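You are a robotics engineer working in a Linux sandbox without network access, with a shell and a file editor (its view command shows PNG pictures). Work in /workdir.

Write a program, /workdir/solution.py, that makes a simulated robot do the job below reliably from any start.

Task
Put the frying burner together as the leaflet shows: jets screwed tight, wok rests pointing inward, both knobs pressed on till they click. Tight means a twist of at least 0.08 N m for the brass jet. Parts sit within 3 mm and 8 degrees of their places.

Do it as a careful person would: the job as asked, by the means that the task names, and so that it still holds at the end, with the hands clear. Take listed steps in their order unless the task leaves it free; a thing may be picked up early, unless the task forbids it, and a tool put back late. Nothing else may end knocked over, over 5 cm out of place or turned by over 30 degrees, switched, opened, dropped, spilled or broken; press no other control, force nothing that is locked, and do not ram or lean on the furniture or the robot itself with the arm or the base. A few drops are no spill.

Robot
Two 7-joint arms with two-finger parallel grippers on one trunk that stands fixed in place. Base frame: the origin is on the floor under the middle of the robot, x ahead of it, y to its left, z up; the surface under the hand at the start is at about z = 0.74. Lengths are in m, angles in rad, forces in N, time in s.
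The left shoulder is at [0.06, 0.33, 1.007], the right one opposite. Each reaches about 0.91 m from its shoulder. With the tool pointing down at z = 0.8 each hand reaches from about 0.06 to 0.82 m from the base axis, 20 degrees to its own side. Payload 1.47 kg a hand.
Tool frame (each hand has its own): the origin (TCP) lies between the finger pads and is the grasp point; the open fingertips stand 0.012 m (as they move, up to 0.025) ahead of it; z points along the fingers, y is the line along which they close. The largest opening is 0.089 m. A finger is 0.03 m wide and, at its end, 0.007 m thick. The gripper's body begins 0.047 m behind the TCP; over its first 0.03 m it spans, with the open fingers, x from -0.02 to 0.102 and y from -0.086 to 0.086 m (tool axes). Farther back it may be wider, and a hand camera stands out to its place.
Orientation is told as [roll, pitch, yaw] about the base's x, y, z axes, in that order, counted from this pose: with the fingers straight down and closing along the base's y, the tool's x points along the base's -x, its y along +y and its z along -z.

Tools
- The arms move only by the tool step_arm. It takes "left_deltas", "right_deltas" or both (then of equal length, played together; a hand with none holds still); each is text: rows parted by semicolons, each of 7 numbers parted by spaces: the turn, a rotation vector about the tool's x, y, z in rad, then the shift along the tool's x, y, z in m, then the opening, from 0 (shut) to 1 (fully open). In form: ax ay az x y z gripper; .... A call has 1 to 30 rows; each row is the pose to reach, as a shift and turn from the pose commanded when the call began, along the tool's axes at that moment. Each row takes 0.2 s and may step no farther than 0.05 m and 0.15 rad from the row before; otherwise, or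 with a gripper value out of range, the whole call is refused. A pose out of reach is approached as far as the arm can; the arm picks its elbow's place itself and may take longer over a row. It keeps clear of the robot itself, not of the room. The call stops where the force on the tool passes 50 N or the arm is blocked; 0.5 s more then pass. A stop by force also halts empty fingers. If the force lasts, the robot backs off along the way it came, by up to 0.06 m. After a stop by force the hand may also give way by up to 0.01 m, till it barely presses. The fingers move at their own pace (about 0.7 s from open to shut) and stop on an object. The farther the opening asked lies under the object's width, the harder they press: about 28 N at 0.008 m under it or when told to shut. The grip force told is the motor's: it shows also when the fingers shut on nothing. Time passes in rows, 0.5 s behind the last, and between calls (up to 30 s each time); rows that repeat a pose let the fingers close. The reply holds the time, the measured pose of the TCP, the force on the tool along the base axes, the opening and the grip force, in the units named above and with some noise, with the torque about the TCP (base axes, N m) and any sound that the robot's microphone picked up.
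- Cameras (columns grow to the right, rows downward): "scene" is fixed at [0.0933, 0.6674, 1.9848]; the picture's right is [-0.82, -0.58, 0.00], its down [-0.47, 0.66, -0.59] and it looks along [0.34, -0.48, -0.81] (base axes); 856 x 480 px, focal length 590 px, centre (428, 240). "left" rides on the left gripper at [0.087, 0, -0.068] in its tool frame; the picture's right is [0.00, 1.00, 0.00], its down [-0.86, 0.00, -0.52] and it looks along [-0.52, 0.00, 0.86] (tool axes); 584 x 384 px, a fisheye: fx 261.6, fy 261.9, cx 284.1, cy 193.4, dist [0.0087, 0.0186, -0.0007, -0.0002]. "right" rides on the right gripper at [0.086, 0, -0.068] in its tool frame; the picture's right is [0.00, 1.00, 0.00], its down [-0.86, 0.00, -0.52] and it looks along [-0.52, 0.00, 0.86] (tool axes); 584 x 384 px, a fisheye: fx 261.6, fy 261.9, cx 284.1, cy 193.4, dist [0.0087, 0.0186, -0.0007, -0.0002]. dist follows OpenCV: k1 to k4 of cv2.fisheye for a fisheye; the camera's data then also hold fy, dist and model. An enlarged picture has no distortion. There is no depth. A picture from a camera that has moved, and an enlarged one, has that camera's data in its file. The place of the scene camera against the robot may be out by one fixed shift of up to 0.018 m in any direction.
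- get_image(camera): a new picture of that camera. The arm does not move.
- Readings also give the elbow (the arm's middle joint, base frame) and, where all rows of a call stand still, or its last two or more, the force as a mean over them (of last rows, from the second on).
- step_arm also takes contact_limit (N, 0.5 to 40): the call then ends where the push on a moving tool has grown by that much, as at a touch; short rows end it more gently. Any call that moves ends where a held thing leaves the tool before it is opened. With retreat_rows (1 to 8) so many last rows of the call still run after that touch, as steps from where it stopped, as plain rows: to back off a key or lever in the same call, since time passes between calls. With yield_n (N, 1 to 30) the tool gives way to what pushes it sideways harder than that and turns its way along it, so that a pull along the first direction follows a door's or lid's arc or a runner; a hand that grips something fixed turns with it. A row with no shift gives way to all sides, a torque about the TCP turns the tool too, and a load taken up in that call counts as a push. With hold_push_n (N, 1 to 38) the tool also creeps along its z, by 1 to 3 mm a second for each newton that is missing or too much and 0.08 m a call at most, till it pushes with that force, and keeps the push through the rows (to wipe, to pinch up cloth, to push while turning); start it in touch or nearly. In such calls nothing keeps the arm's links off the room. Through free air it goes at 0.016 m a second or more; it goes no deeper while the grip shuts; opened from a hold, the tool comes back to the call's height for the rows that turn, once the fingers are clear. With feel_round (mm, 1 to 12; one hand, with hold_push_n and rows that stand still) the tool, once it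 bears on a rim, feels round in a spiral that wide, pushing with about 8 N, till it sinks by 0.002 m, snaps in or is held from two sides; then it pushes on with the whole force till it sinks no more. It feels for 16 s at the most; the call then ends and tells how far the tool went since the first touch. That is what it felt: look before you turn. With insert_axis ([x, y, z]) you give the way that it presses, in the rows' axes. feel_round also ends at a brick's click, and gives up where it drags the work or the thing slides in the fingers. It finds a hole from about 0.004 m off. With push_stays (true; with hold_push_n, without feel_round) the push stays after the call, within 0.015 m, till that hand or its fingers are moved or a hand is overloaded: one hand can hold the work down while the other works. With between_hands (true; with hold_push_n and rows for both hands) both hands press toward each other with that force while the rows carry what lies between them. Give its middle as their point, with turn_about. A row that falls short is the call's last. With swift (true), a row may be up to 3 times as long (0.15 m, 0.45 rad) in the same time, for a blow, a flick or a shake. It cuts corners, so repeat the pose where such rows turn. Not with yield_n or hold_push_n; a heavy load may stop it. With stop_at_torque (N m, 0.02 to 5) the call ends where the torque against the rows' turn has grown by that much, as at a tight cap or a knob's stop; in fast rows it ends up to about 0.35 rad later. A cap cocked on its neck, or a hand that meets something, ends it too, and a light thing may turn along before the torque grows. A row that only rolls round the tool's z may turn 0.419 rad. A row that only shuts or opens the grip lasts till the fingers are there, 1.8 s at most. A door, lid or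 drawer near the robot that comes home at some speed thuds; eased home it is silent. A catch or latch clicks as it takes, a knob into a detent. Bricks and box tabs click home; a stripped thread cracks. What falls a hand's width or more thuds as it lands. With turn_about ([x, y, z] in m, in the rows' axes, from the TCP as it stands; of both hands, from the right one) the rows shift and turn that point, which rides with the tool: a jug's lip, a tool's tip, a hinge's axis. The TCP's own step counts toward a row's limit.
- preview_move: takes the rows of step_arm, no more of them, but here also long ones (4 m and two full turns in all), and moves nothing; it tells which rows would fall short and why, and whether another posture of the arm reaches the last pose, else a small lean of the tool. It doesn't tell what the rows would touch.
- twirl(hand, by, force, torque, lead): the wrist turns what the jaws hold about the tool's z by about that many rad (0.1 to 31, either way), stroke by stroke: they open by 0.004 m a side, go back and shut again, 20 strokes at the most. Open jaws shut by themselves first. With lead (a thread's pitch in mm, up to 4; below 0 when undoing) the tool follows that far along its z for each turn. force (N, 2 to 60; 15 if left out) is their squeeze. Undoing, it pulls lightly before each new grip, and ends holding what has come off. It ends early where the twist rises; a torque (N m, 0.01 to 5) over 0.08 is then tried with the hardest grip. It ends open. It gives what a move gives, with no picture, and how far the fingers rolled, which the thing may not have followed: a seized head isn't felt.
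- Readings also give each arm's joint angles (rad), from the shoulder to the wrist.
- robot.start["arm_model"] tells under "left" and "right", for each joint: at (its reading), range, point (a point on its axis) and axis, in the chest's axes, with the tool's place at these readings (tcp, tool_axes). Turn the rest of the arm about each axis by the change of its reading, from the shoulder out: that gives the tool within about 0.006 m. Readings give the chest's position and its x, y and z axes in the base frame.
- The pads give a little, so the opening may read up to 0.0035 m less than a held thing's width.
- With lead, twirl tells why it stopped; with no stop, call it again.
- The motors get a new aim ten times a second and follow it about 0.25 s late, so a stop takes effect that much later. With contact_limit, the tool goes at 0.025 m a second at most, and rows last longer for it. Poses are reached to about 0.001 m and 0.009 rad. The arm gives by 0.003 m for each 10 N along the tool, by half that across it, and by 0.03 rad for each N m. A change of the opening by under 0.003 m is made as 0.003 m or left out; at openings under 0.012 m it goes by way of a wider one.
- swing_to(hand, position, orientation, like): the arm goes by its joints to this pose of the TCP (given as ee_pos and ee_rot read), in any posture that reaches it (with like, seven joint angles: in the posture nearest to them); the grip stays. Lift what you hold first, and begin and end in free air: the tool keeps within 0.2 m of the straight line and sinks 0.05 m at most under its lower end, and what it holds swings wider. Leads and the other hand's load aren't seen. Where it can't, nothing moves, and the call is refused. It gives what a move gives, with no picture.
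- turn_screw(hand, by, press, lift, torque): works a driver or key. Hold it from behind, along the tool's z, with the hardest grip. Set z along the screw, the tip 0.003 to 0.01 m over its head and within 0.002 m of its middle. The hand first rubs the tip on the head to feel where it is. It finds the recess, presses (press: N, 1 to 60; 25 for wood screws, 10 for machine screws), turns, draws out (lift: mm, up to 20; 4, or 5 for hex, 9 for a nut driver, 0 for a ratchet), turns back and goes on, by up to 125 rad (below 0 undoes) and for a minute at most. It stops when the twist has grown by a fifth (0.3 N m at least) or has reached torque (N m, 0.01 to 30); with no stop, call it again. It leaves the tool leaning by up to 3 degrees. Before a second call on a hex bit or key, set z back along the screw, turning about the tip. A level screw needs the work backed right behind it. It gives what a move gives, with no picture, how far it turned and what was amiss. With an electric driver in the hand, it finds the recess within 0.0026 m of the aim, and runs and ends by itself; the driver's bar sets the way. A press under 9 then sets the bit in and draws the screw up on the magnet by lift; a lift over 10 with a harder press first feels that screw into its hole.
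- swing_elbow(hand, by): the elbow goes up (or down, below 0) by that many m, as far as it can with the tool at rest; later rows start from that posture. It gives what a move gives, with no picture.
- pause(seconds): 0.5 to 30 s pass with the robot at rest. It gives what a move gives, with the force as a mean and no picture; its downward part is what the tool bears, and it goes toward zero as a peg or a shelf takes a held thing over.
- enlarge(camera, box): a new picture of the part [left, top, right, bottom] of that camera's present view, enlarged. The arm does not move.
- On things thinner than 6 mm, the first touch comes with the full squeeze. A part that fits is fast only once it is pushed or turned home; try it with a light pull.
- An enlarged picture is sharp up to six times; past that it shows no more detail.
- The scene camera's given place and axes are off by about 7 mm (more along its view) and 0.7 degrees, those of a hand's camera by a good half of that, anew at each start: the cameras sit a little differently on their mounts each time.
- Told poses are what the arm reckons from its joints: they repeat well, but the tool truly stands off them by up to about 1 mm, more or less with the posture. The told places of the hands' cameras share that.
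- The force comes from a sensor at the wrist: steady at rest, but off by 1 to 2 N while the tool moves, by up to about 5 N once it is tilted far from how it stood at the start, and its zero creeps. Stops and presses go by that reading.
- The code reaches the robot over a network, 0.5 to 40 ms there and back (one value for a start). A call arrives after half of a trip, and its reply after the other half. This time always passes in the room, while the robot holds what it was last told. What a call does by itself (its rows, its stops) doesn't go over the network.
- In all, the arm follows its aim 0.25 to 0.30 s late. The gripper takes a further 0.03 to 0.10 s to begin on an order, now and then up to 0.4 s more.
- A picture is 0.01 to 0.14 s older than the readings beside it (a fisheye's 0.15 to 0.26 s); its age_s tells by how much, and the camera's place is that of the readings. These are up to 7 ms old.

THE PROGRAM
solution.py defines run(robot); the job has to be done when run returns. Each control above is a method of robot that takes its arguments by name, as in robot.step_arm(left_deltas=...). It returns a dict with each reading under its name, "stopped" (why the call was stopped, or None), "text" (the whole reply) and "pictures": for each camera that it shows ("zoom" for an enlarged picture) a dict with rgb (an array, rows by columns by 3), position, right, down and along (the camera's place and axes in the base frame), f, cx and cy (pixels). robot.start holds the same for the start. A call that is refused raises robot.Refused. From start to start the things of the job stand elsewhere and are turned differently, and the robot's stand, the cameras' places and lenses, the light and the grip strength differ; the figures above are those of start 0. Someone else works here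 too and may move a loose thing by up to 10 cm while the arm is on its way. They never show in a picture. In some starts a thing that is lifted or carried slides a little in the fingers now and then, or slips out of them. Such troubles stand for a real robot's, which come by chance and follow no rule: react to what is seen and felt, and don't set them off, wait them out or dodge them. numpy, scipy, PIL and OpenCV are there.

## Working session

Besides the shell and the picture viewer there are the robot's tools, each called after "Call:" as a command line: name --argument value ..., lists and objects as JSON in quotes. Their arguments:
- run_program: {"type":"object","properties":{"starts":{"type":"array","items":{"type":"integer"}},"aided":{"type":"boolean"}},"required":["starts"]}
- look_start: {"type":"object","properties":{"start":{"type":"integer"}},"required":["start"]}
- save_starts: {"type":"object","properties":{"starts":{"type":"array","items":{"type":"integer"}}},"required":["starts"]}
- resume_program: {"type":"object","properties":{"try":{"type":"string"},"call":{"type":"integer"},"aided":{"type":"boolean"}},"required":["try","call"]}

Start 0 reads:
t: 0.0
left_ee_pos: [0.4286, 0.1748, 1.0172]
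left_ee_rot: [0.0, 0.0, 0.0]
left_contact_force: [0.0, 0.0, 0.0]
left_wrist_torque: [0.0, 0.0, 0.0]
left_width: 0.0887
left_finger_force: 0.2
left_joint angles: [0.682, -0.271, -0.253, 2.168, -0.072, 1.237, -2.681]
left_elbow: [0.045, 0.3591, 1.3031]
right_ee_pos: [0.3637, -0.1449, 1.1119]
right_ee_rot: [0.002, 0.0, 0.0]
right_contact_force: [0.0, 0.0, 0.0]
right_wrist_torque: [0.0, 0.0, 0.0]
right_width: 0.0887
right_finger_force: 0.1
right_joint angles: [1.018, -0.436, -0.354, 2.016, -0.147, 1.538, -2.443]
right_elbow: [0.034, -0.4069, 1.293]
chest position: [-0.0001, -0.0, 1.0072]
chest axes: [[1.0, 0.0, 0.0], [0.0, 1.0, 0.0], [0.0, 0.0, 1.0]]
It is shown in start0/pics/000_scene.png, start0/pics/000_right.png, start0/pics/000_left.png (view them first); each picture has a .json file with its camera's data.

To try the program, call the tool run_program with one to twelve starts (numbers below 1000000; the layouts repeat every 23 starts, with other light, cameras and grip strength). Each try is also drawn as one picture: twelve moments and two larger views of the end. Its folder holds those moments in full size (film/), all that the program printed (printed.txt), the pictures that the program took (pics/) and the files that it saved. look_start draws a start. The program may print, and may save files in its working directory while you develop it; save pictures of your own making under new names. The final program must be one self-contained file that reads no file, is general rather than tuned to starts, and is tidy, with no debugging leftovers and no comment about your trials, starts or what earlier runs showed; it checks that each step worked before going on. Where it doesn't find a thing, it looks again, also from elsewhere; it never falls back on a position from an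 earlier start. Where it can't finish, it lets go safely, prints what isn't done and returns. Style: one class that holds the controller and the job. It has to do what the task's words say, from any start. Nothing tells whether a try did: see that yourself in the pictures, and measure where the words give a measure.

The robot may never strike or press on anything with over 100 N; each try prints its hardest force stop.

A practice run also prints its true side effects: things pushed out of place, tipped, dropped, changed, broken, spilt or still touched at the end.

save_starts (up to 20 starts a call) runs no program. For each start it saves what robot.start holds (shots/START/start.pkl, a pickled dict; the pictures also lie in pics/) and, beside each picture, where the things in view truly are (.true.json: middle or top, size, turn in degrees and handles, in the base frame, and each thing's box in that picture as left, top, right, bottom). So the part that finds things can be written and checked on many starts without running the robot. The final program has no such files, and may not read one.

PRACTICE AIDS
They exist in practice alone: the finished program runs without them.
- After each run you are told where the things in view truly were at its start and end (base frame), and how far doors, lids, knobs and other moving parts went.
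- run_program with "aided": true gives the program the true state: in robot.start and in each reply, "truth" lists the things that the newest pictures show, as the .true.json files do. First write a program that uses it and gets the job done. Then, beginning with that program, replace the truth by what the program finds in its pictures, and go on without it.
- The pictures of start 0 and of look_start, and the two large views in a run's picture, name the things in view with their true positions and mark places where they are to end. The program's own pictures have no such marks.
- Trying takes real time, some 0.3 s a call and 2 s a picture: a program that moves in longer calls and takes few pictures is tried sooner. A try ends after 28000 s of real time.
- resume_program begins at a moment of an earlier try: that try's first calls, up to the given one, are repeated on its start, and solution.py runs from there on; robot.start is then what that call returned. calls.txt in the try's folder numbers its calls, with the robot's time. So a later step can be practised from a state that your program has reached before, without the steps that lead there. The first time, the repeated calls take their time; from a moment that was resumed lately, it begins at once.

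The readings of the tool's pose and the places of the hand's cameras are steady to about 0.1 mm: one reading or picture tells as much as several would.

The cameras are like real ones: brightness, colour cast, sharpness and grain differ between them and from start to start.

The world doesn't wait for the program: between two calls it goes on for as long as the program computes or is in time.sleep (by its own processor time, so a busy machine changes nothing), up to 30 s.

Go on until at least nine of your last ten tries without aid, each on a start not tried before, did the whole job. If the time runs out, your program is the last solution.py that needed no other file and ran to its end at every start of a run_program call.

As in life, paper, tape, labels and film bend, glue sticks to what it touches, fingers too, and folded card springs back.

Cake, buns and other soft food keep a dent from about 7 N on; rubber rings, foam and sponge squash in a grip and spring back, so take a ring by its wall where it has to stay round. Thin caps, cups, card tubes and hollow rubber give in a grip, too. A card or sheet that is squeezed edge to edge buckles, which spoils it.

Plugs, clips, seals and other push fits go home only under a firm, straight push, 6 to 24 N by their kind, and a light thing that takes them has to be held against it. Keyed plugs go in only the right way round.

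```bash
cd /workdir; ls -laR . | head -50; nproc; free -g; python3 -c "import cv2, scipy, numpy; print(cv2.__version__, scipy.__version__, numpy.__version__)"; python3 --version; pip list 2>/dev/null
```

```text
.:
total 16
drwxr-xr-x  4 agent agent 4096 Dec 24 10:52 .
drwxr-xr-x 22 root  root  4096 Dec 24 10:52 ..
drwxr-xr-x  2 agent agent 4096 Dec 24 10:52 pics
drwxr-xr-x  3 agent agent 4096 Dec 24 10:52 start0

./pics:
total 8
drwxr-xr-x 2 agent agent 4096 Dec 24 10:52 .
drwxr-xr-x 4 agent agent 4096 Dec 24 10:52 ..

./start0:
total 12
drwxr-xr-x 3 agent agent 4096 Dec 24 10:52 .
drwxr-xr-x 4 agent agent 4096 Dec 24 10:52 ..
drwxr-xr-x 2 agent agent 4096 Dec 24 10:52 pics

./start0/pics:
total 1148
drwxr-xr-x 2 agent agent   4096 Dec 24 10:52 .
drwxr-xr-x 3 agent agent   4096 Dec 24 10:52 ..
-rw-r--r-- 1 agent agent    271 Jan  1  1970 000_left.json
-rw-r--r-- 1 agent agent 327998 Jan  1  1970 000_left.png
-rw-r--r-- 1 agent agent    272 Jan  1  1970 000_right.json
-rw-r--r-- 1 agent agent 315222 Jan  1  1970 000_right.png
-rw-r--r-- 1 agent agent    198 Jan  1  1970 000_scene.json
-rw-r--r-- 1 agent agent 504917 Jan  1  1970 000_scene.png
2
               total        used        free      shared  buff/cache   available
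Mem:               3           0           3           0           0           3
Swap:              0           0           0
4.12.0 1.16.1 2.3.5
Python 3.13.15
```

View /workdir/start0/pics/000_scene.png

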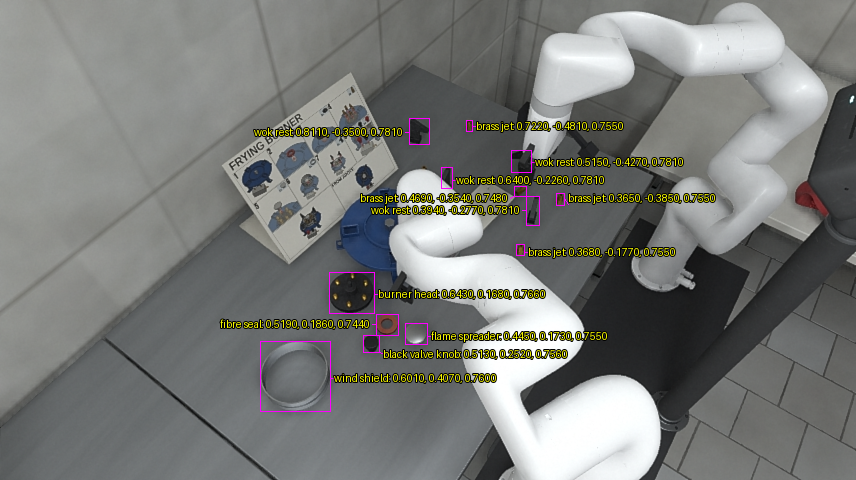

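View /workdir/start0/pics/000_right.png

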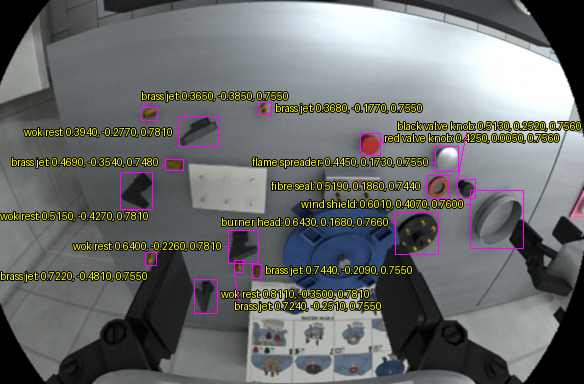

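View /workdir/start0/pics/000_left.png

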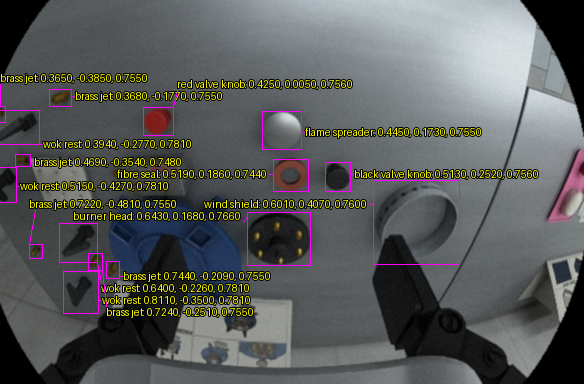

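Call:
save_starts --starts '[0,1,2,3,4,5,6,7,8,9,10,11]'

```text
shots/0: start.pkl, pics/000_scene.true.json, pics/000_right.true.json, pics/000_left.true.json
shots/1: start.pkl, pics/000_scene.true.json, pics/000_right.true.json, pics/000_left.true.json
shots/2: start.pkl, pics/000_scene.true.json, pics/000_right.true.json, pics/000_left.true.json
shots/3: start.pkl, pics/000_scene.true.json, pics/000_right.true.json, pics/000_left.true.json
shots/4: start.pkl, pics/000_scene.true.json, pics/000_right.true.json, pics/000_left.true.json
shots/5: start.pkl, pics/000_scene.true.json, pics/000_right.true.json, pics/000_left.true.json
shots/6: start.pkl, pics/000_scene.true.json, pics/000_right.true.json, pics/000_left.true.json
shots/7: start.pkl, pics/000_scene.true.json, pics/000_right.true.json, pics/000_left.true.json
shots/8: start.pkl, pics/000_scene.true.json, pics/000_right.true.json, pics/000_left.true.json
shots/9: start.pkl, pics/000_scene.true.json, pics/000_right.true.json, pics/000_left.true.json
shots/10: start.pkl, pics/000_scene.true.json, pics/000_right.true.json, pics/000_left.true.json
shots/11: start.pkl, pics/000_scene.true.json, pics/000_right.true.json, pics/000_left.true.json
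```

```bash
cd /workdir; cat start0/pics/*.json; ls -R shots | head -40
```

```text
{"position": [0.3425, 0.1749, 1.0855], "right": [-0.0, 1.0, -0.0002], "down": [0.8555, 0.0001, 0.5177], "along": [0.5177, -0.0002, -0.8555], "f": 261.6, "cx": 284.1, "cy": 193.4, "fy": 261.9, "dist": [0.0087, 0.0186, -0.0007, -0.0002], "model": "fisheye", "age_s": 0.177}{"position": [0.2777, -0.1451, 1.1786], "right": [0.0001, 1.0, 0.0013], "down": [0.8561, -0.0008, 0.5168], "along": [0.5168, 0.001, -0.8561], "f": 261.6, "cx": 284.1, "cy": 193.4, "fy": 261.9, "dist": [0.0087, 0.0186, -0.0007, -0.0002], "model": "fisheye", "age_s": 0.231}{"position": [0.0933, 0.6674, 1.9848], "right": [-0.818, -0.5753, 0.0], "down": [-0.4665, 0.6633, -0.5852], "along": [0.3367, -0.4787, -0.8109], "f": 590.2, "cx": 428.0, "cy": 240.0, "age_s": 0.096}shots:
0
1
10
11
2
3
4
5
6
7
8
9

shots/0:
pics
start.pkl

shots/0/pics:
000_left.json
000_left.png
000_left.true.json
000_right.json
000_right.png
000_right.true.json
000_scene.json
000_scene.png
000_scene.true.json

shots/1:
pics
start.pkl

shots/1/pics:
000_left.json
000_left.png
000_left.true.json
000_right.json
000_right.png
000_right.true.json
```

```bash
cd /workdir; cat shots/0/pics/000_right.true.json; echo; echo; cat shots/0/pics/000_scene.true.json; python3 -c "
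import pickle
d=pickle.load(open('shots/0/start.pkl','rb'))
for k,v in d.items():
    if k=='pictures':
        for c,p in v.items(): print(c,{a:(b if a!='rgb' else b.shape) for a,b in p.items()})
    else: print(k, repr(v))
"
```

```text
{"time_s": 0.0, "things": [{"name": "fibre seal", "centre": [0.519, 0.186, 0.744], "size": [0.051, 0.051, 0.008], "yaw": -91.0, "tilt": 0, "foot_top_z": [0.74, 0.748], "box": [427, 175, 449, 198]}, {"name": "burner head", "centre": [0.643, 0.168, 0.766], "size": [0.108, 0.108, 0.052], "yaw": -56.0, "tilt": 0, "foot_top_z": [0.74, 0.792], "box": [395, 212, 438, 254]}, {"name": "flame spreader", "centre": [0.445, 0.173, 0.755], "size": [0.05, 0.05, 0.03], "yaw": -84.0, "tilt": 0, "foot_top_z": [0.74, 0.77], "box": [435, 146, 458, 171]}, {"name": "wind shield", "centre": [0.601, 0.407, 0.76], "size": [0.146, 0.146, 0.04], "yaw": -17.0, "tilt": 0, "foot_top_z": [0.74, 0.78], "box": [470, 190, 523, 248]}, {"name": "wok rest", "centre": [0.394, -0.277, 0.781], "size": [0.056, 0.022, 0.082], "yaw": -72.0, "tilt": 0, "foot_top_z": [0.74, 0.822], "box": [179, 116, 219, 146]}, {"name": "wok rest", "centre": [0.64, -0.226, 0.781], "size": [0.056, 0.022, 0.082], "yaw": -86.0, "tilt": 0, "foot_top_z": [0.74, 0.822], "box": [228, 230, 258, 263]}, {"name": "wok rest", "centre": [0.811, -0.35, 0.781], "size": [0.056, 0.022, 0.082], "yaw": 18.0, "tilt": 0, "foot_top_z": [0.74, 0.822], "box": [194, 279, 217, 313]}, {"name": "wok rest", "centre": [0.515, -0.427, 0.781], "size": [0.056, 0.022, 0.082], "yaw": -148.0, "tilt": 0, "foot_top_z": [0.74, 0.822], "box": [120, 172, 152, 209]}, {"name": "brass jet", "centre": [0.724, -0.251, 0.755], "size": [0.016, 0.019, 0.031], "yaw": 45.0, "tilt": 0, "foot_top_z": [0.74, 0.771], "box": [234, 260, 243, 272]}, {"name":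 "brass jet", "centre": [0.722, -0.481, 0.755], "size": [0.016, 0.019, 0.031], "yaw": -43.0, "tilt": 0, "foot_top_z": [0.74, 0.771], "box": [145, 252, 156, 265]}, {"name": "brass jet", "centre": [0.368, -0.177, 0.755], "size": [0.016, 0.019, 0.031], "yaw": -176.0, "tilt": 0, "foot_top_z": [0.74, 0.771], "box": [259, 102, 271, 115]}, {"name": "brass jet", "centre": [0.469, -0.354, 0.748], "size": [0.016, 0.019, 0.031], "yaw": -13.0, "tilt": 91, "foot_top_z": [0.736, 0.761], "box": [165, 159, 183, 170]}, {"name": "brass jet", "centre": [0.744, -0.209, 0.755], "size": [0.016, 0.019, 0.031], "yaw": -112.0, "tilt": 0, "foot_top_z": [0.74, 0.771], "box": [252, 264, 261, 278]}, {"name": "brass jet", "centre": [0.365, -0.385, 0.755], "size": [0.016, 0.019, 0.031], "yaw": 6.0, "tilt": 0, "foot_top_z": [0.74, 0.771], "box": [141, 107, 157, 120]}, {"name": "red valve knob", "centre": [0.425, 0.005, 0.756], "size": [0.034, 0.034, 0.032], "yaw": -73.0, "tilt": 0, "foot_top_z": [0.74, 0.772], "box": [360, 133, 380, 155]}, {"name": "black valve knob", "centre": [0.513, 0.252, 0.756], "size": [0.034, 0.034, 0.032], "yaw": 85.0, "tilt": 0, "foot_top_z": [0.74, 0.772], "box": [457, 179, 475, 198]}]}

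{"time_s": 0.0, "things": [{"name": "fibre seal", "centre": [0.519, 0.186, 0.744], "size": [0.051, 0.051, 0.008], "yaw": -91.0, "tilt": 0, "foot_top_z": [0.74, 0.748], "box": [376, 314, 398, 335]}, {"name": "burner head", "centre": [0.643, 0.168, 0.766], "size": [0.108, 0.108, 0.052], "yaw": -56.0, "tilt": 0, "foot_top_z": [0.74, 0.792], "box": [329, 272, 374, 313]}, {"name": "flame spreader", "centre": [0.445, 0.173, 0.755], "size": [0.05, 0.05, 0.03], "yaw": -84.0, "tilt": 0, "foot_top_z": [0.74, 0.77], "box": [405, 323, 427, 344]}, {"name": "wind shield", "centre": [0.601, 0.407, 0.76], "size": [0.146, 0.146, 0.04], "yaw": -17.0, "tilt": 0, "foot_top_z": [0.74, 0.78], "box": [260, 341, 330, 411]}, {"name": "wok rest", "centre": [0.394, -0.277, 0.781], "size": [0.056, 0.022, 0.082], "yaw": -72.0, "tilt": 0, "foot_top_z": [0.74, 0.822], "box": [526, 196, 539, 225]}, {"name": "wok rest", "centre": [0.64, -0.226, 0.781], "size": [0.056, 0.022, 0.082], "yaw": -86.0, "tilt": 0, "foot_top_z": [0.74, 0.822], "box": [441, 167, 452, 188]}, {"name": "wok rest", "centre": [0.811, -0.35, 0.781], "size": [0.056, 0.022, 0.082], "yaw": 18.0, "tilt": 0, "foot_top_z": [0.74, 0.822], "box": [409, 118, 429, 144]}, {"name": "wok rest", "centre": [0.515, -0.427, 0.781], "size": [0.056, 0.022, 0.082], "yaw": -148.0, "tilt": 0, "foot_top_z": [0.74, 0.822], "box": [511, 150, 531, 172]}, {"name": "brass jet", "centre": [0.724, -0.251, 0.755], "size": [0.016, 0.019, 0.031], "yaw": 45.0, "tilt": 0, "foot_top_z": [0.74, 0.771]}, {"name": "brass jet", "centre": [0.722, -0.481, 0.755], "size": [0.016, 0.019, 0.031], "yaw": -43.0, "tilt": 0, "foot_top_z": [0.74, 0.771], "box": [466, 120, 472, 131]}, {"name": "brass jet", "centre": [0.368, -0.177, 0.755], "size": [0.016, 0.019, 0.031], "yaw": -176.0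, "tilt": 0, "foot_top_z": [0.74, 0.771], "box": [516, 244, 524, 255]}, {"name": "brass jet", "centre": [0.469, -0.354, 0.748], "size": [0.016, 0.019, 0.031], "yaw": -13.0, "tilt": 91, "foot_top_z": [0.736, 0.761], "box": [514, 186, 526, 196]}, {"name": "brass jet", "centre": [0.744, -0.209, 0.755], "size": [0.016, 0.019, 0.031], "yaw": -112.0, "tilt": 0, "foot_top_z": [0.74, 0.771]}, {"name": "brass jet", "centre": [0.365, -0.385, 0.755], "size": [0.016, 0.019, 0.031], "yaw": 6.0, "tilt": 0, "foot_top_z": [0.74, 0.771], "box": [556, 193, 564, 205]}, {"name": "red valve knob", "centre": [0.425, 0.005, 0.756], "size": [0.034, 0.034, 0.032], "yaw": -73.0, "tilt": 0, "foot_top_z": [0.74, 0.772]}, {"name": "black valve knob", "centre": [0.513, 0.252, 0.756], "size": [0.034, 0.034, 0.032], "yaw": 85.0, "tilt": 0, "foot_top_z": [0.74, 0.772], "box": [363, 335, 379, 352]}]}stopped None
text 't: 0.0\nleft_ee_pos: [0.4286, 0.1748, 1.0172]\nleft_ee_rot: [0.0, 0.0, 0.0]\nleft_contact_force: [0.0, 0.0, 0.0]\nleft_wrist_torque: [0.0, 0.0, 0.0]\nleft_width: 0.0887\nleft_finger_force: 0.2\nleft_joint angles: [0.682, -0.271, -0.253, 2.168, -0.072, 1.237, -2.681]\nleft_elbow: [0.045, 0.3591, 1.3031]\nright_ee_pos: [0.3637, -0.1449, 1.1119]\nright_ee_rot: [0.002, 0.0, 0.0]\nright_contact_force: [0.0, 0.0, 0.0]\nright_wrist_torque: [0.0, 0.0, 0.0]\nright_width: 0.0887\nright_finger_force: 0.1\nright_joint angles: [1.018, -0.436, -0.354, 2.016, -0.147, 1.538, -2.443]\nright_elbow: [0.034, -0.4069, 1.293]\nchest position: [-0.0001, -0.0, 1.0072]\nchest axes: [[1.0, 0.0, 0.0], [0.0, 1.0, 0.0], [0.0, 0.0, 1.0]]'
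t 0.0
left_ee_pos [0.4286, 0.1748, 1.0172]
left_ee_rot [0.0, 0.0, 0.0]
left_contact_force [0.0, 0.0, 0.0]
left_wrist_torque [0.0, 0.0, 0.0]
left_width 0.0887
left_finger_force 0.2
left_joint angles [0.682, -0.271, -0.253, 2.168, -0.072, 1.237, -2.681]
left_elbow [0.045, 0.3591, 1.3031]
right_ee_pos [0.3637, -0.1449, 1.1119]
right_ee_rot [0.002, 0.0, 0.0]
right_contact_force [0.0, 0.0, 0.0]
right_wrist_torque [0.0, 0.0, 0.0]
right_width 0.0887
right_finger_force 0.1
right_joint angles [1.018, -0.436, -0.354, 2.016, -0.147, 1.538, -2.443]
right_elbow [0.034, -0.4069, 1.293]
chest position [-0.0001, -0.0, 1.0072]
chest axes [[1.0, 0.0, 0.0], [0.0, 1.0, 0.0], [0.0, 0.0, 1.0]]
scene {'position': array([0.0933, 0.6674, 1.9848]), 'right': array([-0.818 , -0.5753,  0.    ]), 'down': array([-0.4665,  0.6633, -0.5852]), 'along': array([ 0.3367, -0.4787, -0.8109]), 'f': 590.2, 'cx': 428.0, 'cy': 240.0, 'age_s': 0.096, 'rgb': (480, 856, 3)}
right {'position': array([ 0.2777, -0.1451,  1.1786]), 'right': array([1.0e-04, 1.0e+00, 1.3e-03]), 'down': array([ 8.561e-01, -8.000e-04,  5.168e-01]), 'along': array([ 0.5168,  0.001 , -0.8561]), 'f': 261.6, 'cx': 284.1, 'cy': 193.4, 'fy': 261.9, 'dist': array([ 0.0087,  0.0186, -0.0007, -0.0002]), 'model': 'fisheye', 'age_s': 0.231, 'rgb': (384, 584, 3)}
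left {'position': array([0.3425, 0.1749, 1.0855]), 'right': array([-0.e+00,  1.e+00, -2.e-04]), 'down': array([8.555e-01, 1.000e-04, 5.177e-01]), 'along': array([ 5.177e-01, -2.000e-04, -8.555e-01]), 'f': 261.6, 'cx': 284.1, 'cy': 193.4, 'fy': 261.9, 'dist': array([ 0.0087,  0.0186, -0.0007, -0.0002]), 'model': 'fisheye', 'age_s': 0.177, 'rgb': (384, 584, 3)}
arm_model {'left': {'at': [0.68173, -0.27122, -0.2536, 2.1677, -0.07086, 1.23726, -2.68083], 'range': [[-3.05433, 3.05433], [-2.02458, 2.05949], [-3.05433, 3.05433], [-0.05236, 3.15905], [-3.05433, 3.05433], [-1.65806, 3.10669], [-3.05433, 3.05433]], 'point': [[0.06, 0.33, 0.0], [0.06, 0.33, 0.0], [-0.001, 0.3795, 0.2823], [0.0453, 0.3589, 0.2959], [0.3604, 0.2087, 0.257], [0.3604, 0.2087, 0.257], [0.4285, 0.1749, 0.16]], 'axis': [[0.0, 0.0, -1.0], [0.6302, 0.7764, 0.0], [0.2081, -0.1689, -0.9634], [0.4224, 0.9039, -0.0672], [-0.8466, 0.42, 0.3269], [0.4443, 0.8959, -0.0003], [-0.0004, 0.0005, 1.0]], 'slides': [False, False, False, False, False, False, False], 'tcp': [0.4286, 0.1748, 0.0102], 'tool_axes': [[-1.0, -0.0003, -0.0004], [-0.0003, 1.0, -0.0005], [0.0004, -0.0005, -1.0]]}, 'right': {'at': [1.01718, -0.43563, -0.35483, 2.01603, -0.14608, 1.53729, -2.44381], 'range': [[-3.05433, 3.05433], [-2.02458, 2.05949], [-3.05433, 3.05433], [-0.05236, 3.15905], [-3.05433, 3.05433], [-1.65806, 3.10669], [-3.05433, 3.05433]], 'point': [[0.06, -0.33, 0.0], [0.06, -0.33, 0.0], [-0.005, -0.4352, 0.2656], [0.034, -0.4068, 0.2864], [0.3055, -0.1939, 0.3516], [0.3055, -0.1939, 0.3516], [0.3637, -0.1449, 0.2546]], 'axis': [[0.0, 0.0, 1.0], [-0.8506, 0.5258, 0.0], [-0.2219, -0.3589, 0.9066], [-0.6319, 0.761, 0.1466], [0.7658, 0.6423, -0.0334], [-0.6426, 0.7662, 0.0012], [-0.0006, 0.0011, -1.0]], 'slides': [False, False, False, False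, False, False, False], 'tcp': [0.3636, -0.1448, 0.1048], 'tool_axes': [[-1.0, -0.0001, 0.0006], [-0.0001, 1.0, 0.0011], [-0.0006, 0.0011, -1.0]]}}
```

View /workdir/shots/0/pics/000_scene.png

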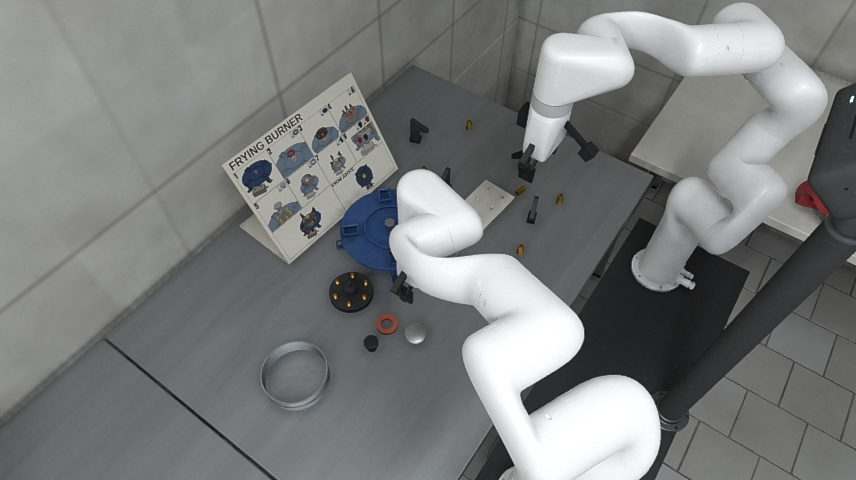

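```bash
cd /workdir; mkdir -p dev; cat > dev/mont.py <<'E'
import sys, cv2, numpy as np
def mont(files, out, cols=3, scale=1.0, labels=None):
    ims=[cv2.imread(f) if isinstance(f,str) else f for f in files]
    ims=[cv2.resize(i,None,fx=scale,fy=scale,interpolation=cv2.INTER_AREA if scale<1 else cv2.INTER_CUBIC) for i in ims]
    h=max(i.shape[0] for i in ims); w=max(i.shape[1] for i in ims)
    rows=(len(ims)+cols-1)//cols
    M=np.zeros((rows*h,cols*w,3),np.uint8)
    for k,i in enumerate(ims):
        M[(k//cols)*h:(k//cols)*h+i.shape[0],(k%cols)*w:(k%cols)*w+i.shape[1]]=i
        if labels: cv2.putText(M,str(labels[k]),((k%cols)*w+5,(k//cols)*h+18),cv2.FONT_HERSHEY_SIMPLEX,0.55,(0,255,255),1,cv2.LINE_AA)
    cv2.imwrite(out,M)
if __name__=='__main__':
    mont(sys.argv[4:],sys.argv[1],int(sys.argv[2]),float(sys.argv[3]),[f.split('/')[-1][:-4] for f in sys.argv[4:]])
E
python3 - <<'E'
import sys; sys.path.insert(0,'dev')
from mont import mont
import cv2
mont([cv2.imread(f'shots/{i}/pics/000_scene.png')[40:480,130:690] for i in range(1,10)],'pics/m.png',3,1.0,list(range(1,10)))
E
cat > solution.py <<'E'
import numpy as np
def run(robot):
    r=robot.enlarge(camera='scene', box=[210,60,410,270])
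    print(r['text']); print({k:(v if k!='rgb' else v.shape) for k,v in r['pictures']['zoom'].items()})
    r=robot.swing_to(hand='left', position=[0.35,0.40,1.05], orientation=[0,0,0])
    print(r['text'])
    r=robot.swing_to(hand='right', position=[0.62,-0.03,1.0], orientation=[0,-0.3,0])
    print(r['text'])
    r=robot.get_image(camera='right')
    print(r['text'])
    r=robot.get_image(camera='scene')
    r=robot.enlarge(camera='right', box=[180,100,400,260])
    print(r['text']); print({k:(v if k!='rgb' else v.shape) for k,v in r['pictures']['zoom'].items()})
    r=robot.step_arm(right_deltas='0 0 0 0 0 -0.01 1')
    print(r.keys(), r['pictures'].keys(), r['text'])
E
```

```text
(no output)
```

View /workdir/pics/m.png

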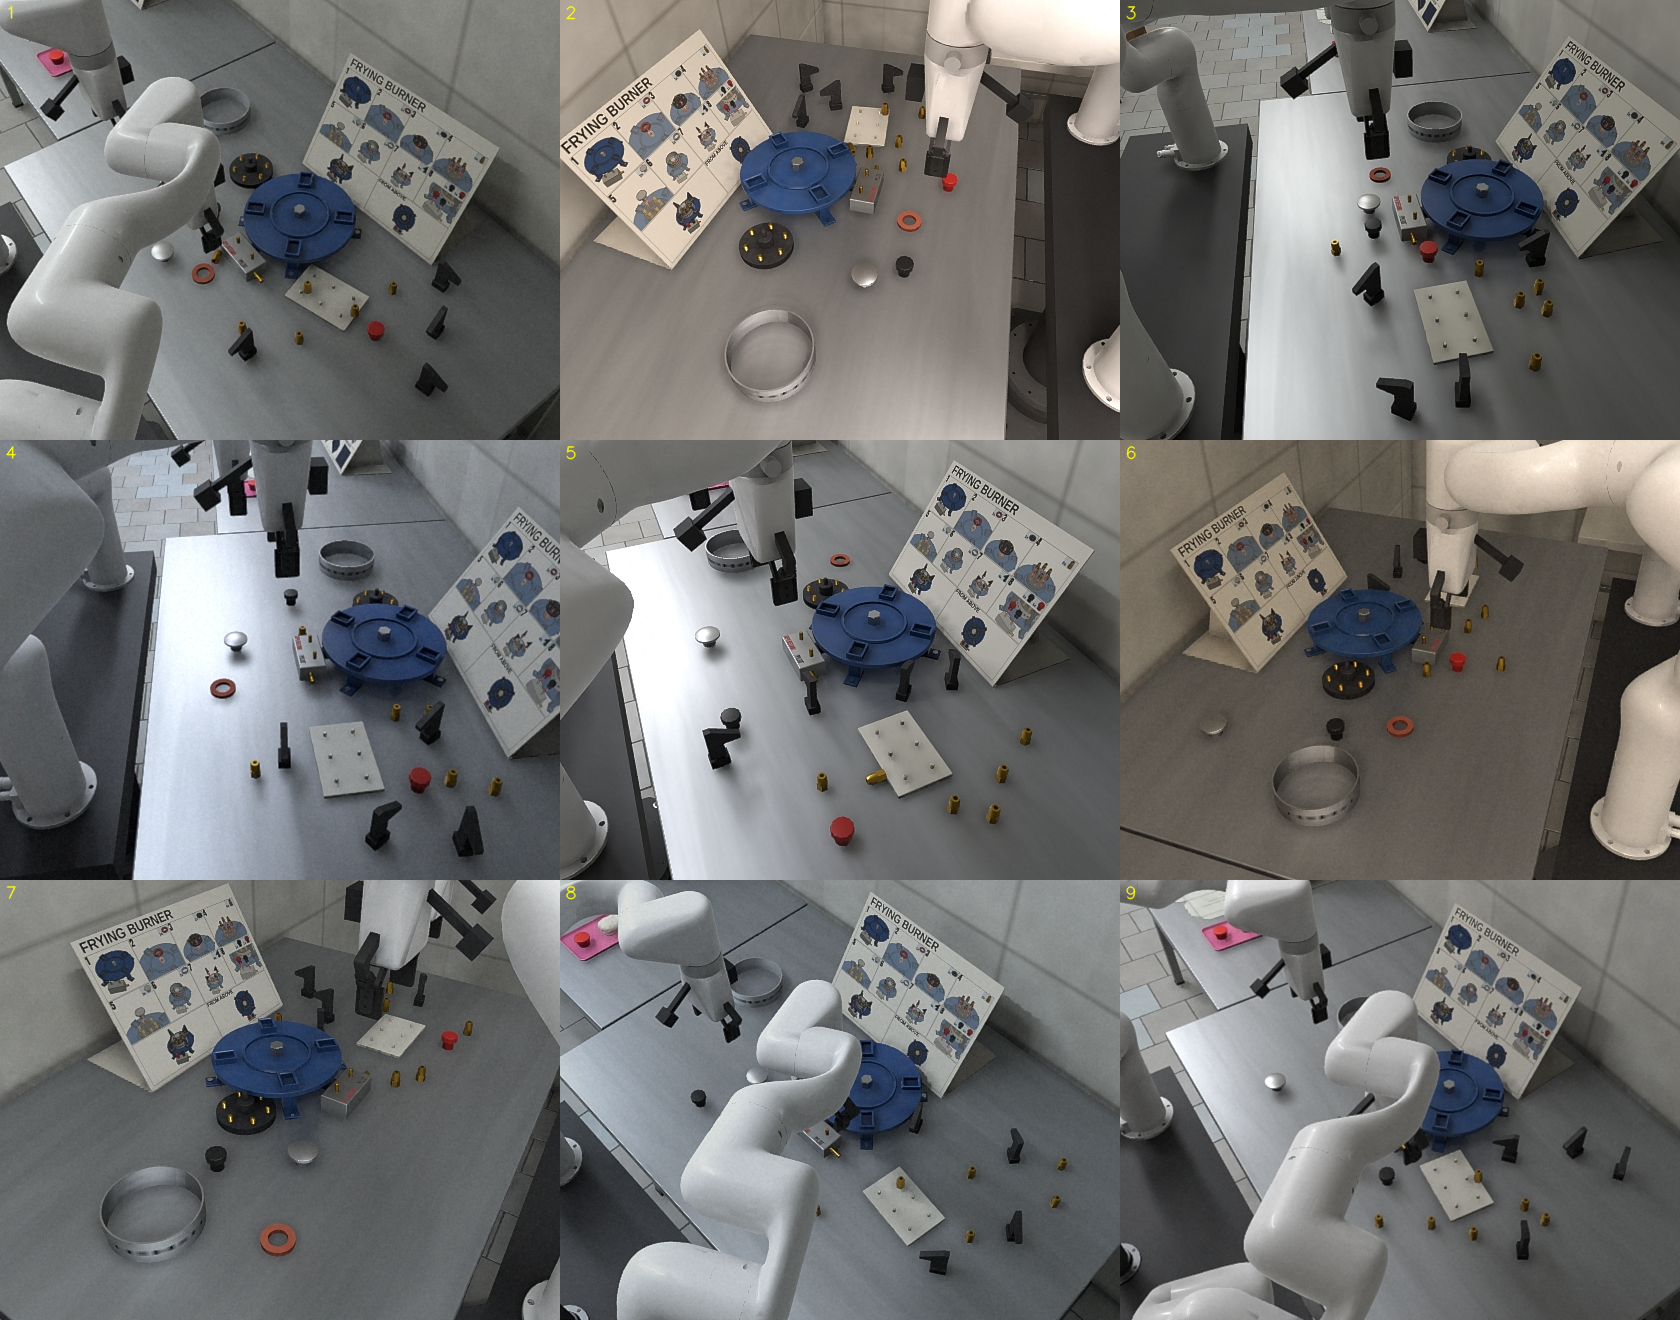

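Call:
run_program --starts '[0]' --aided true

```text
start 0: the program ran to its end; ended at 4 s after 7 calls; force stops 0; side effects: none; picture: runs/002_start0/film.png
truly, at the start (base frame, m): fibre seal middle [0.519, 0.186, 0.744], turned -91.0 degrees; burner head middle [0.643, 0.168, 0.766], turned -56.0 degrees; flame spreader middle [0.445, 0.173, 0.755], turned -84.0 degrees; wind shield middle [0.601, 0.407, 0.76], turned -17.0 degrees; wok rest middle [0.394, -0.277, 0.781], turned -72.0 degrees; wok rest middle [0.64, -0.226, 0.781], turned -86.0 degrees; wok rest middle [0.811, -0.35, 0.781], turned 18.0 degrees; wok rest middle [0.515, -0.427, 0.781], turned -148.0 degrees; brass jet middle [0.724, -0.251, 0.755], turned 45.0 degrees; brass jet middle [0.722, -0.481, 0.755], turned -43.0 degrees; brass jet middle [0.368, -0.177, 0.755], turned -176.0 degrees; brass jet middle [0.469, -0.354, 0.748], turned -13.0 degrees; brass jet middle [0.744, -0.209, 0.755], turned -112.0 degrees; brass jet middle [0.365, -0.385, 0.755], turned 6.0 degrees; red valve knob middle [0.425, 0.005, 0.756], turned -73.0 degrees; black valve knob middle [0.513, 0.252, 0.756], turned 85.0 degrees
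truly, at the end (base frame, m): fibre seal middle [0.519, 0.186, 0.744], turned -91.0 degrees; burner head middle [0.643, 0.168, 0.766], turned -56.0 degrees; flame spreader middle [0.445, 0.173, 0.755], turned -84.0 degrees; wind shield middle [0.601, 0.407, 0.76], turned -17.0 degrees; wok rest middle [0.394, -0.277, 0.781], turned -72.0 degrees; wok rest middle [0.64, -0.226, 0.781], turned -86.0 degrees; wok rest middle [0.811, -0.35, 0.781], turned 18.0 degrees; wok rest middle [0.515, -0.427, 0.781], turned -148.0 degrees; brass jet middle [0.724, -0.251, 0.755], turned 45.0 degrees; brass jet middle [0.722, -0.481, 0.755], turned -43.0 degrees; brass jet middle [0.368, -0.177, 0.755], turned -176.0 degrees; brass jet middle [0.469, -0.354, 0.748], turned -13.0 degrees; brass jet middle [0.744, -0.209, 0.755], turned -112.0 degrees; brass jet middle [0.365, -0.385, 0.755], turned 6.0 degrees; red valve knob middle [0.425, 0.005, 0.756], turned -73.0 degrees; black valve knob middle [0.513, 0.252, 0.756], turned 85.0 degrees
ht_finger_force: 0.1
right_joint angles: [1.018, -0.435, -0.354, 2.016, -0.145, 1.538, -2.443]
right_elbow: [0.034, -0.4069, 1.293]
chest position: [-0.0001, 0.0001, 1.0072]
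chest axes: [[1.0, 0.0001, 0.0], [-0.0001, 1.0, 0.0], [0.0, 0.0, 1.0]]
t: 3.3
left_ee_pos: [0.35, 0.4, 1.0504]
left_ee_rot: [0.001, -0.003, 0.002]
left_contact_force: [0.1, -0.2, 0.2]
left_wrist_torque: [0.03, 0.01, -0.01]
left_width: 0.0887
left_finger_force: 0.0
left_joint angles: [0.738, -0.86, -0.644, 2.327, -0.475, 1.56, -2.854]
left_elbow: [-0.063, 0.4841, 1.2299]
right_ee_pos: [0.62, -0.0299, 0.9999]
right_ee_rot: [0.0, -0.3, 0.002]
right_contact_force: [0.1, 0.1, 0.1]
right_wrist_torque: [-0.02, 0.0, 0.01]
right_width: 0.0887
right_finger_force: 0.1
right_joint angles: [0.241, 0.375, 0.361, 1.566, -0.347, 0.991, -2.423]
right_elbow: [0.2038, -0.2749, 1.2619]
chest position: [0.0, -0.0, 1.0072]
chest axes: [[1.0, 0.0, 0.0], [0.0, 1.0, 0.0], [0.0, 0.0, 1.0]]
taken
2.39 times; it has an f, cx and cy of its own
{'position': array([ 0.5179, -0.0305,  1.0379]), 'right': array([-9.e-04,  1.e+00, -2.e-04]), 'down': array([6.645e-01, 7.000e-04, 7.473e-01]), 'along': array([ 7.473e-01,  6.000e-04, -6.645e-01]), 'f': 625.6, 'cx': 274.2, 'cy': 329.6, 'age_s': 0.236, 'rgb': (584, 584, 3)}
dict_keys(['stopped', 'text', 't', 'left_ee_pos', 'left_ee_rot', 'left_contact_force', 'left_wrist_torque', 'left_width', 'left_finger_force', 'left_joint angles', 'left_elbow', 'right_ee_pos', 'right_ee_rot', 'right_contact_force', 'right_wrist_torque', 'right_width', 'right_finger_force', 'right_joint angles', 'right_elbow', "right joints allow a turn about the tool's z of", 'chest position', 'chest axes', 'truth', 'pictures']) dict_keys([]) t: 4.2
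left_ee_pos: [0.3499, 0.4, 1.0504]
left_ee_rot: [0.001, -0.003, 0.002]
left_contact_force: [-0.1, -0.2, 0.0]
left_wrist_torque: [0.04, -0.01, -0.01]
left_width: 0.0887
left_finger_force: 0.1
left_joint angles: [0.738, -0.86, -0.642, 2.327, -0.475, 1.562, -2.854]
left_elbow: [-0.063, 0.4841, 1.2299]
right_ee_pos: [0.617, -0.0307, 1.0096]
right_ee_rot: [0.0, -0.302, 0.002]
right_contact_force: [0.0, -0.1, -0.3]
right_wrist_torque: [0.0, -0.02, 0.01]
right_width: 0.0887
right_finger_force: 0.1
right_joint angles: [0.239, 0.358, 0.365, 1.56, -0.339, 1.011, -2.429]
right_elbow: [0.2, -0.2771, 1.264]
right joints allow a turn about the tool's z of: [5.76, -0.698]
chest position: [-0.0001, -0.0, 1.0072]
chest axes: [[1.0, 0.0, 0.0], [0.0, 1.0, 0.0], [0.0, 0.0, 1.0]]
```

```bash
cd /workdir; ls -R runs/002_start0; cat runs/002_start0/calls.txt
```

```text
runs/002_start0:
calls.txt
film
film.png
pics
printed.txt
solution.py

runs/002_start0/film:
00_0s.png
01_0s.png
02_0s.png
03_3s.png
04_3s.png
05_3s.png
06_3s.png
07_3s.png
08_3s.png
09_4s.png
10_4s.png
11_4s.png

runs/002_start0/pics:
000_left.json
000_left.png
000_right.json
000_right.png
000_scene.json
000_scene.png
001_zoom.json
001_zoom.png
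004_right.json
004_right.png
005_scene.json
005_scene.png
006_zoom.json
006_zoom.png
1 0.1 s enlarge
2 1.5 s swing_to
3 3.3 s swing_to
4 3.3 s get_image
5 3.4 s get_image
6 3.4 s enlarge
7 4.2 s step_arm
```

View /workdir/runs/002_start0/pics/001_zoom.png

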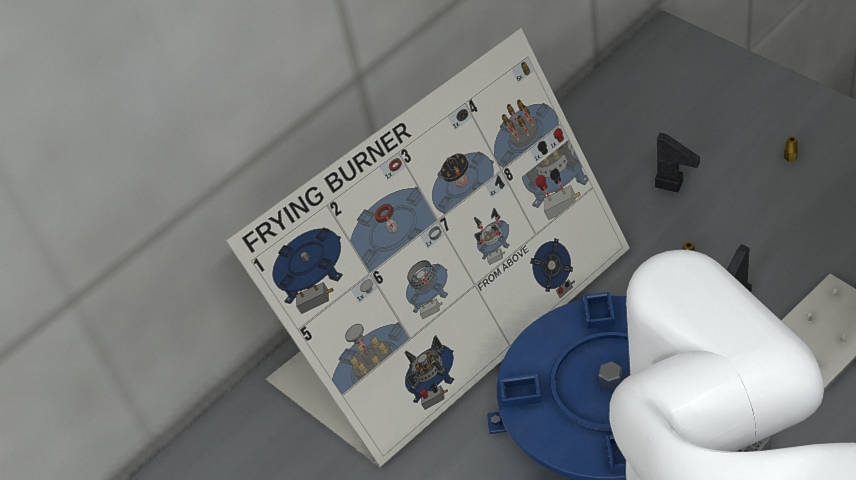

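View /workdir/runs/002_start0/pics/004_right.png

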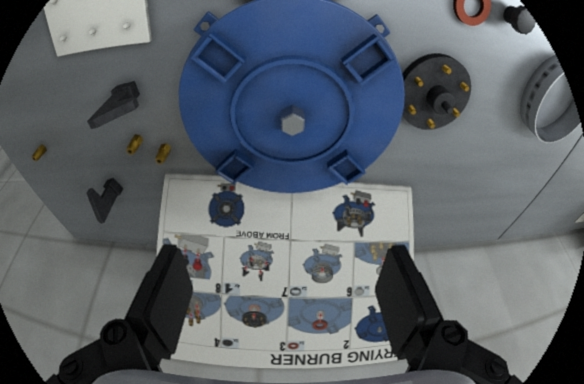

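View /workdir/runs/002_start0/pics/006_zoom.png

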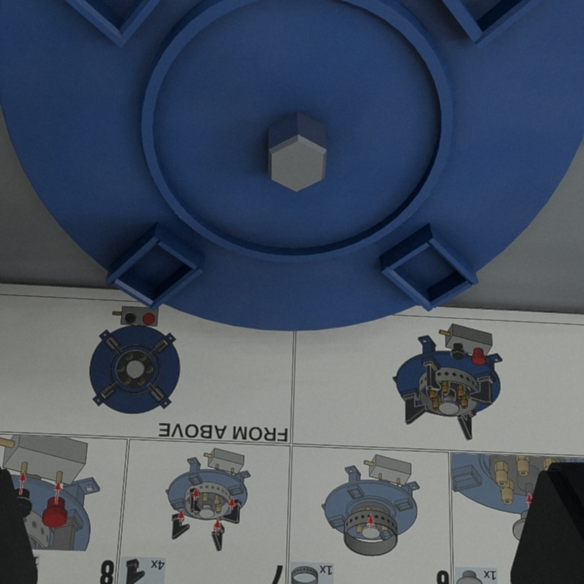

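View /workdir/runs/002_start0/film.png

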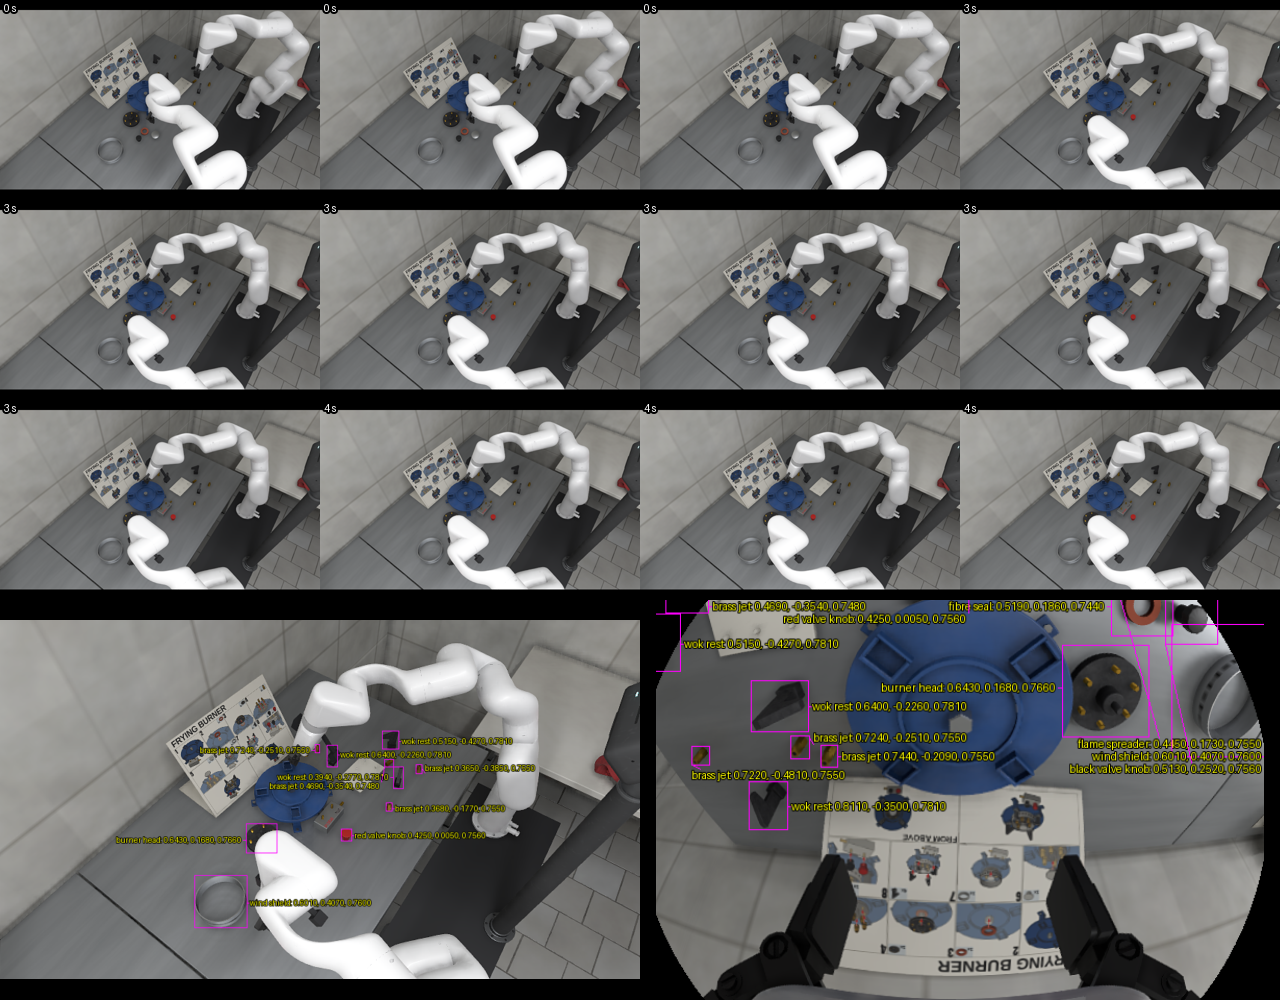

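```bash
cd /workdir; cat > solution.py <<'E'
import numpy as np, cv2
def proj(c,P):
    d=np.array(P)-c['position']; v=np.array([d@c['right'],d@c['down'],d@c['along']])
    r=np.hypot(v[0],v[1]); th=np.arctan2(r,v[2]); k=c['dist']
    td=th*(1+k[0]*th**2+k[1]*th**4+k[2]*th**6+k[3]*th**8)
    return c['cx']+c['f']*td*v[0]/r, c['cy']+c['fy']*td*v[1]/r
def run(robot):
    robot.swing_to(hand='left', position=[0.35,0.40,1.05], orientation=[0,0,0])
    robot.swing_to(hand='right', position=[0.68,-0.02,0.99], orientation=[0,-0.65,0])
    r=robot.get_image(camera='right')
    for b in ([130,90,440,330],[140,190,290,320],[280,190,430,320],[140,100,290,230],[280,100,430,230]):
        r=robot.enlarge(camera='right', box=b)
    robot.swing_to(hand='right', position=[0.50,-0.02,0.93], orientation=[0,0,0])
    r=robot.get_image(camera='right')
    r=robot.enlarge(camera='right', box=[180,90,390,300])
    robot.swing_to(hand='right', position=[0.45,-0.28,0.90], orientation=[0,0,0])
    r=robot.get_image(camera='right'); c=r['pictures']['right']
    for P in ([0.469,-0.354,0.748],[0.515,-0.427,0.781],[0.394,-0.277,0.781],[0.50,-0.25,0.74],[0.64,-0.226,0.78],[0.368,-0.177,0.755]):
        u,v=proj(c,P); u=int(np.clip(u,55,529)); v=int(np.clip(v,55,329))
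        robot.enlarge(camera='right', box=[u-55,v-55,u+55,v+55])
    robot.swing_to(hand='left', position=[0.50,0.22,0.88], orientation=[0,0,0])
    r=robot.get_image(camera='left'); c=r['pictures']['left']
    for P in ([0.519,0.186,0.744],[0.643,0.168,0.766],[0.445,0.173,0.755],[0.513,0.252,0.756],[0.601,0.407,0.76],[0.5,-0.02,0.77]):
        u,v=proj(c,P); u=int(np.clip(u,55,529)); v=int(np.clip(v,55,329))
        robot.enlarge(camera='left', box=[u-55,v-55,u+55,v+55])
E
```

```text
(no output)
```

Call:
run_program --starts '[0]'

```text
start 0: the program ran to its end; ended at 11 s after 27 calls; force stops 0; side effects: none; picture: runs/003_start0/film.png
truly, at the start (base frame, m): fibre seal middle [0.519, 0.186, 0.744], turned -91.0 degrees; burner head middle [0.643, 0.168, 0.766], turned -56.0 degrees; flame spreader middle [0.445, 0.173, 0.755], turned -84.0 degrees; wind shield middle [0.601, 0.407, 0.76], turned -17.0 degrees; wok rest middle [0.394, -0.277, 0.781], turned -72.0 degrees; wok rest middle [0.64, -0.226, 0.781], turned -86.0 degrees; wok rest middle [0.811, -0.35, 0.781], turned 18.0 degrees; wok rest middle [0.515, -0.427, 0.781], turned -148.0 degrees; brass jet middle [0.724, -0.251, 0.755], turned 45.0 degrees; brass jet middle [0.722, -0.481, 0.755], turned -43.0 degrees; brass jet middle [0.368, -0.177, 0.755], turned -176.0 degrees; brass jet middle [0.469, -0.354, 0.748], turned -13.0 degrees; brass jet middle [0.744, -0.209, 0.755], turned -112.0 degrees; brass jet middle [0.365, -0.385, 0.755], turned 6.0 degrees; red valve knob middle [0.425, 0.005, 0.756], turned -73.0 degrees; black valve knob middle [0.513, 0.252, 0.756], turned 85.0 degrees
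truly, at the end (base frame, m): fibre seal middle [0.519, 0.186, 0.744], turned -91.0 degrees; burner head middle [0.643, 0.168, 0.766], turned -56.0 degrees; flame spreader middle [0.445, 0.173, 0.755], turned -84.0 degrees; wind shield middle [0.601, 0.407, 0.76], turned -17.0 degrees; wok rest middle [0.394, -0.277, 0.781], turned -72.0 degrees; wok rest middle [0.64, -0.226, 0.781], turned -86.0 degrees; wok rest middle [0.811, -0.35, 0.781], turned 18.0 degrees; wok rest middle [0.515, -0.427, 0.781], turned -148.0 degrees; brass jet middle [0.724, -0.251, 0.755], turned 45.0 degrees; brass jet middle [0.722, -0.481, 0.755], turned -43.0 degrees; brass jet middle [0.368, -0.177, 0.755], turned -176.0 degrees; brass jet middle [0.469, -0.354, 0.748], turned -13.0 degrees; brass jet middle [0.744, -0.209, 0.755], turned -112.0 degrees; brass jet middle [0.365, -0.385, 0.755], turned 6.0 degrees; red valve knob middle [0.425, 0.005, 0.756], turned -73.0 degrees; black valve knob middle [0.513, 0.252, 0.756], turned 85.0 degrees
```

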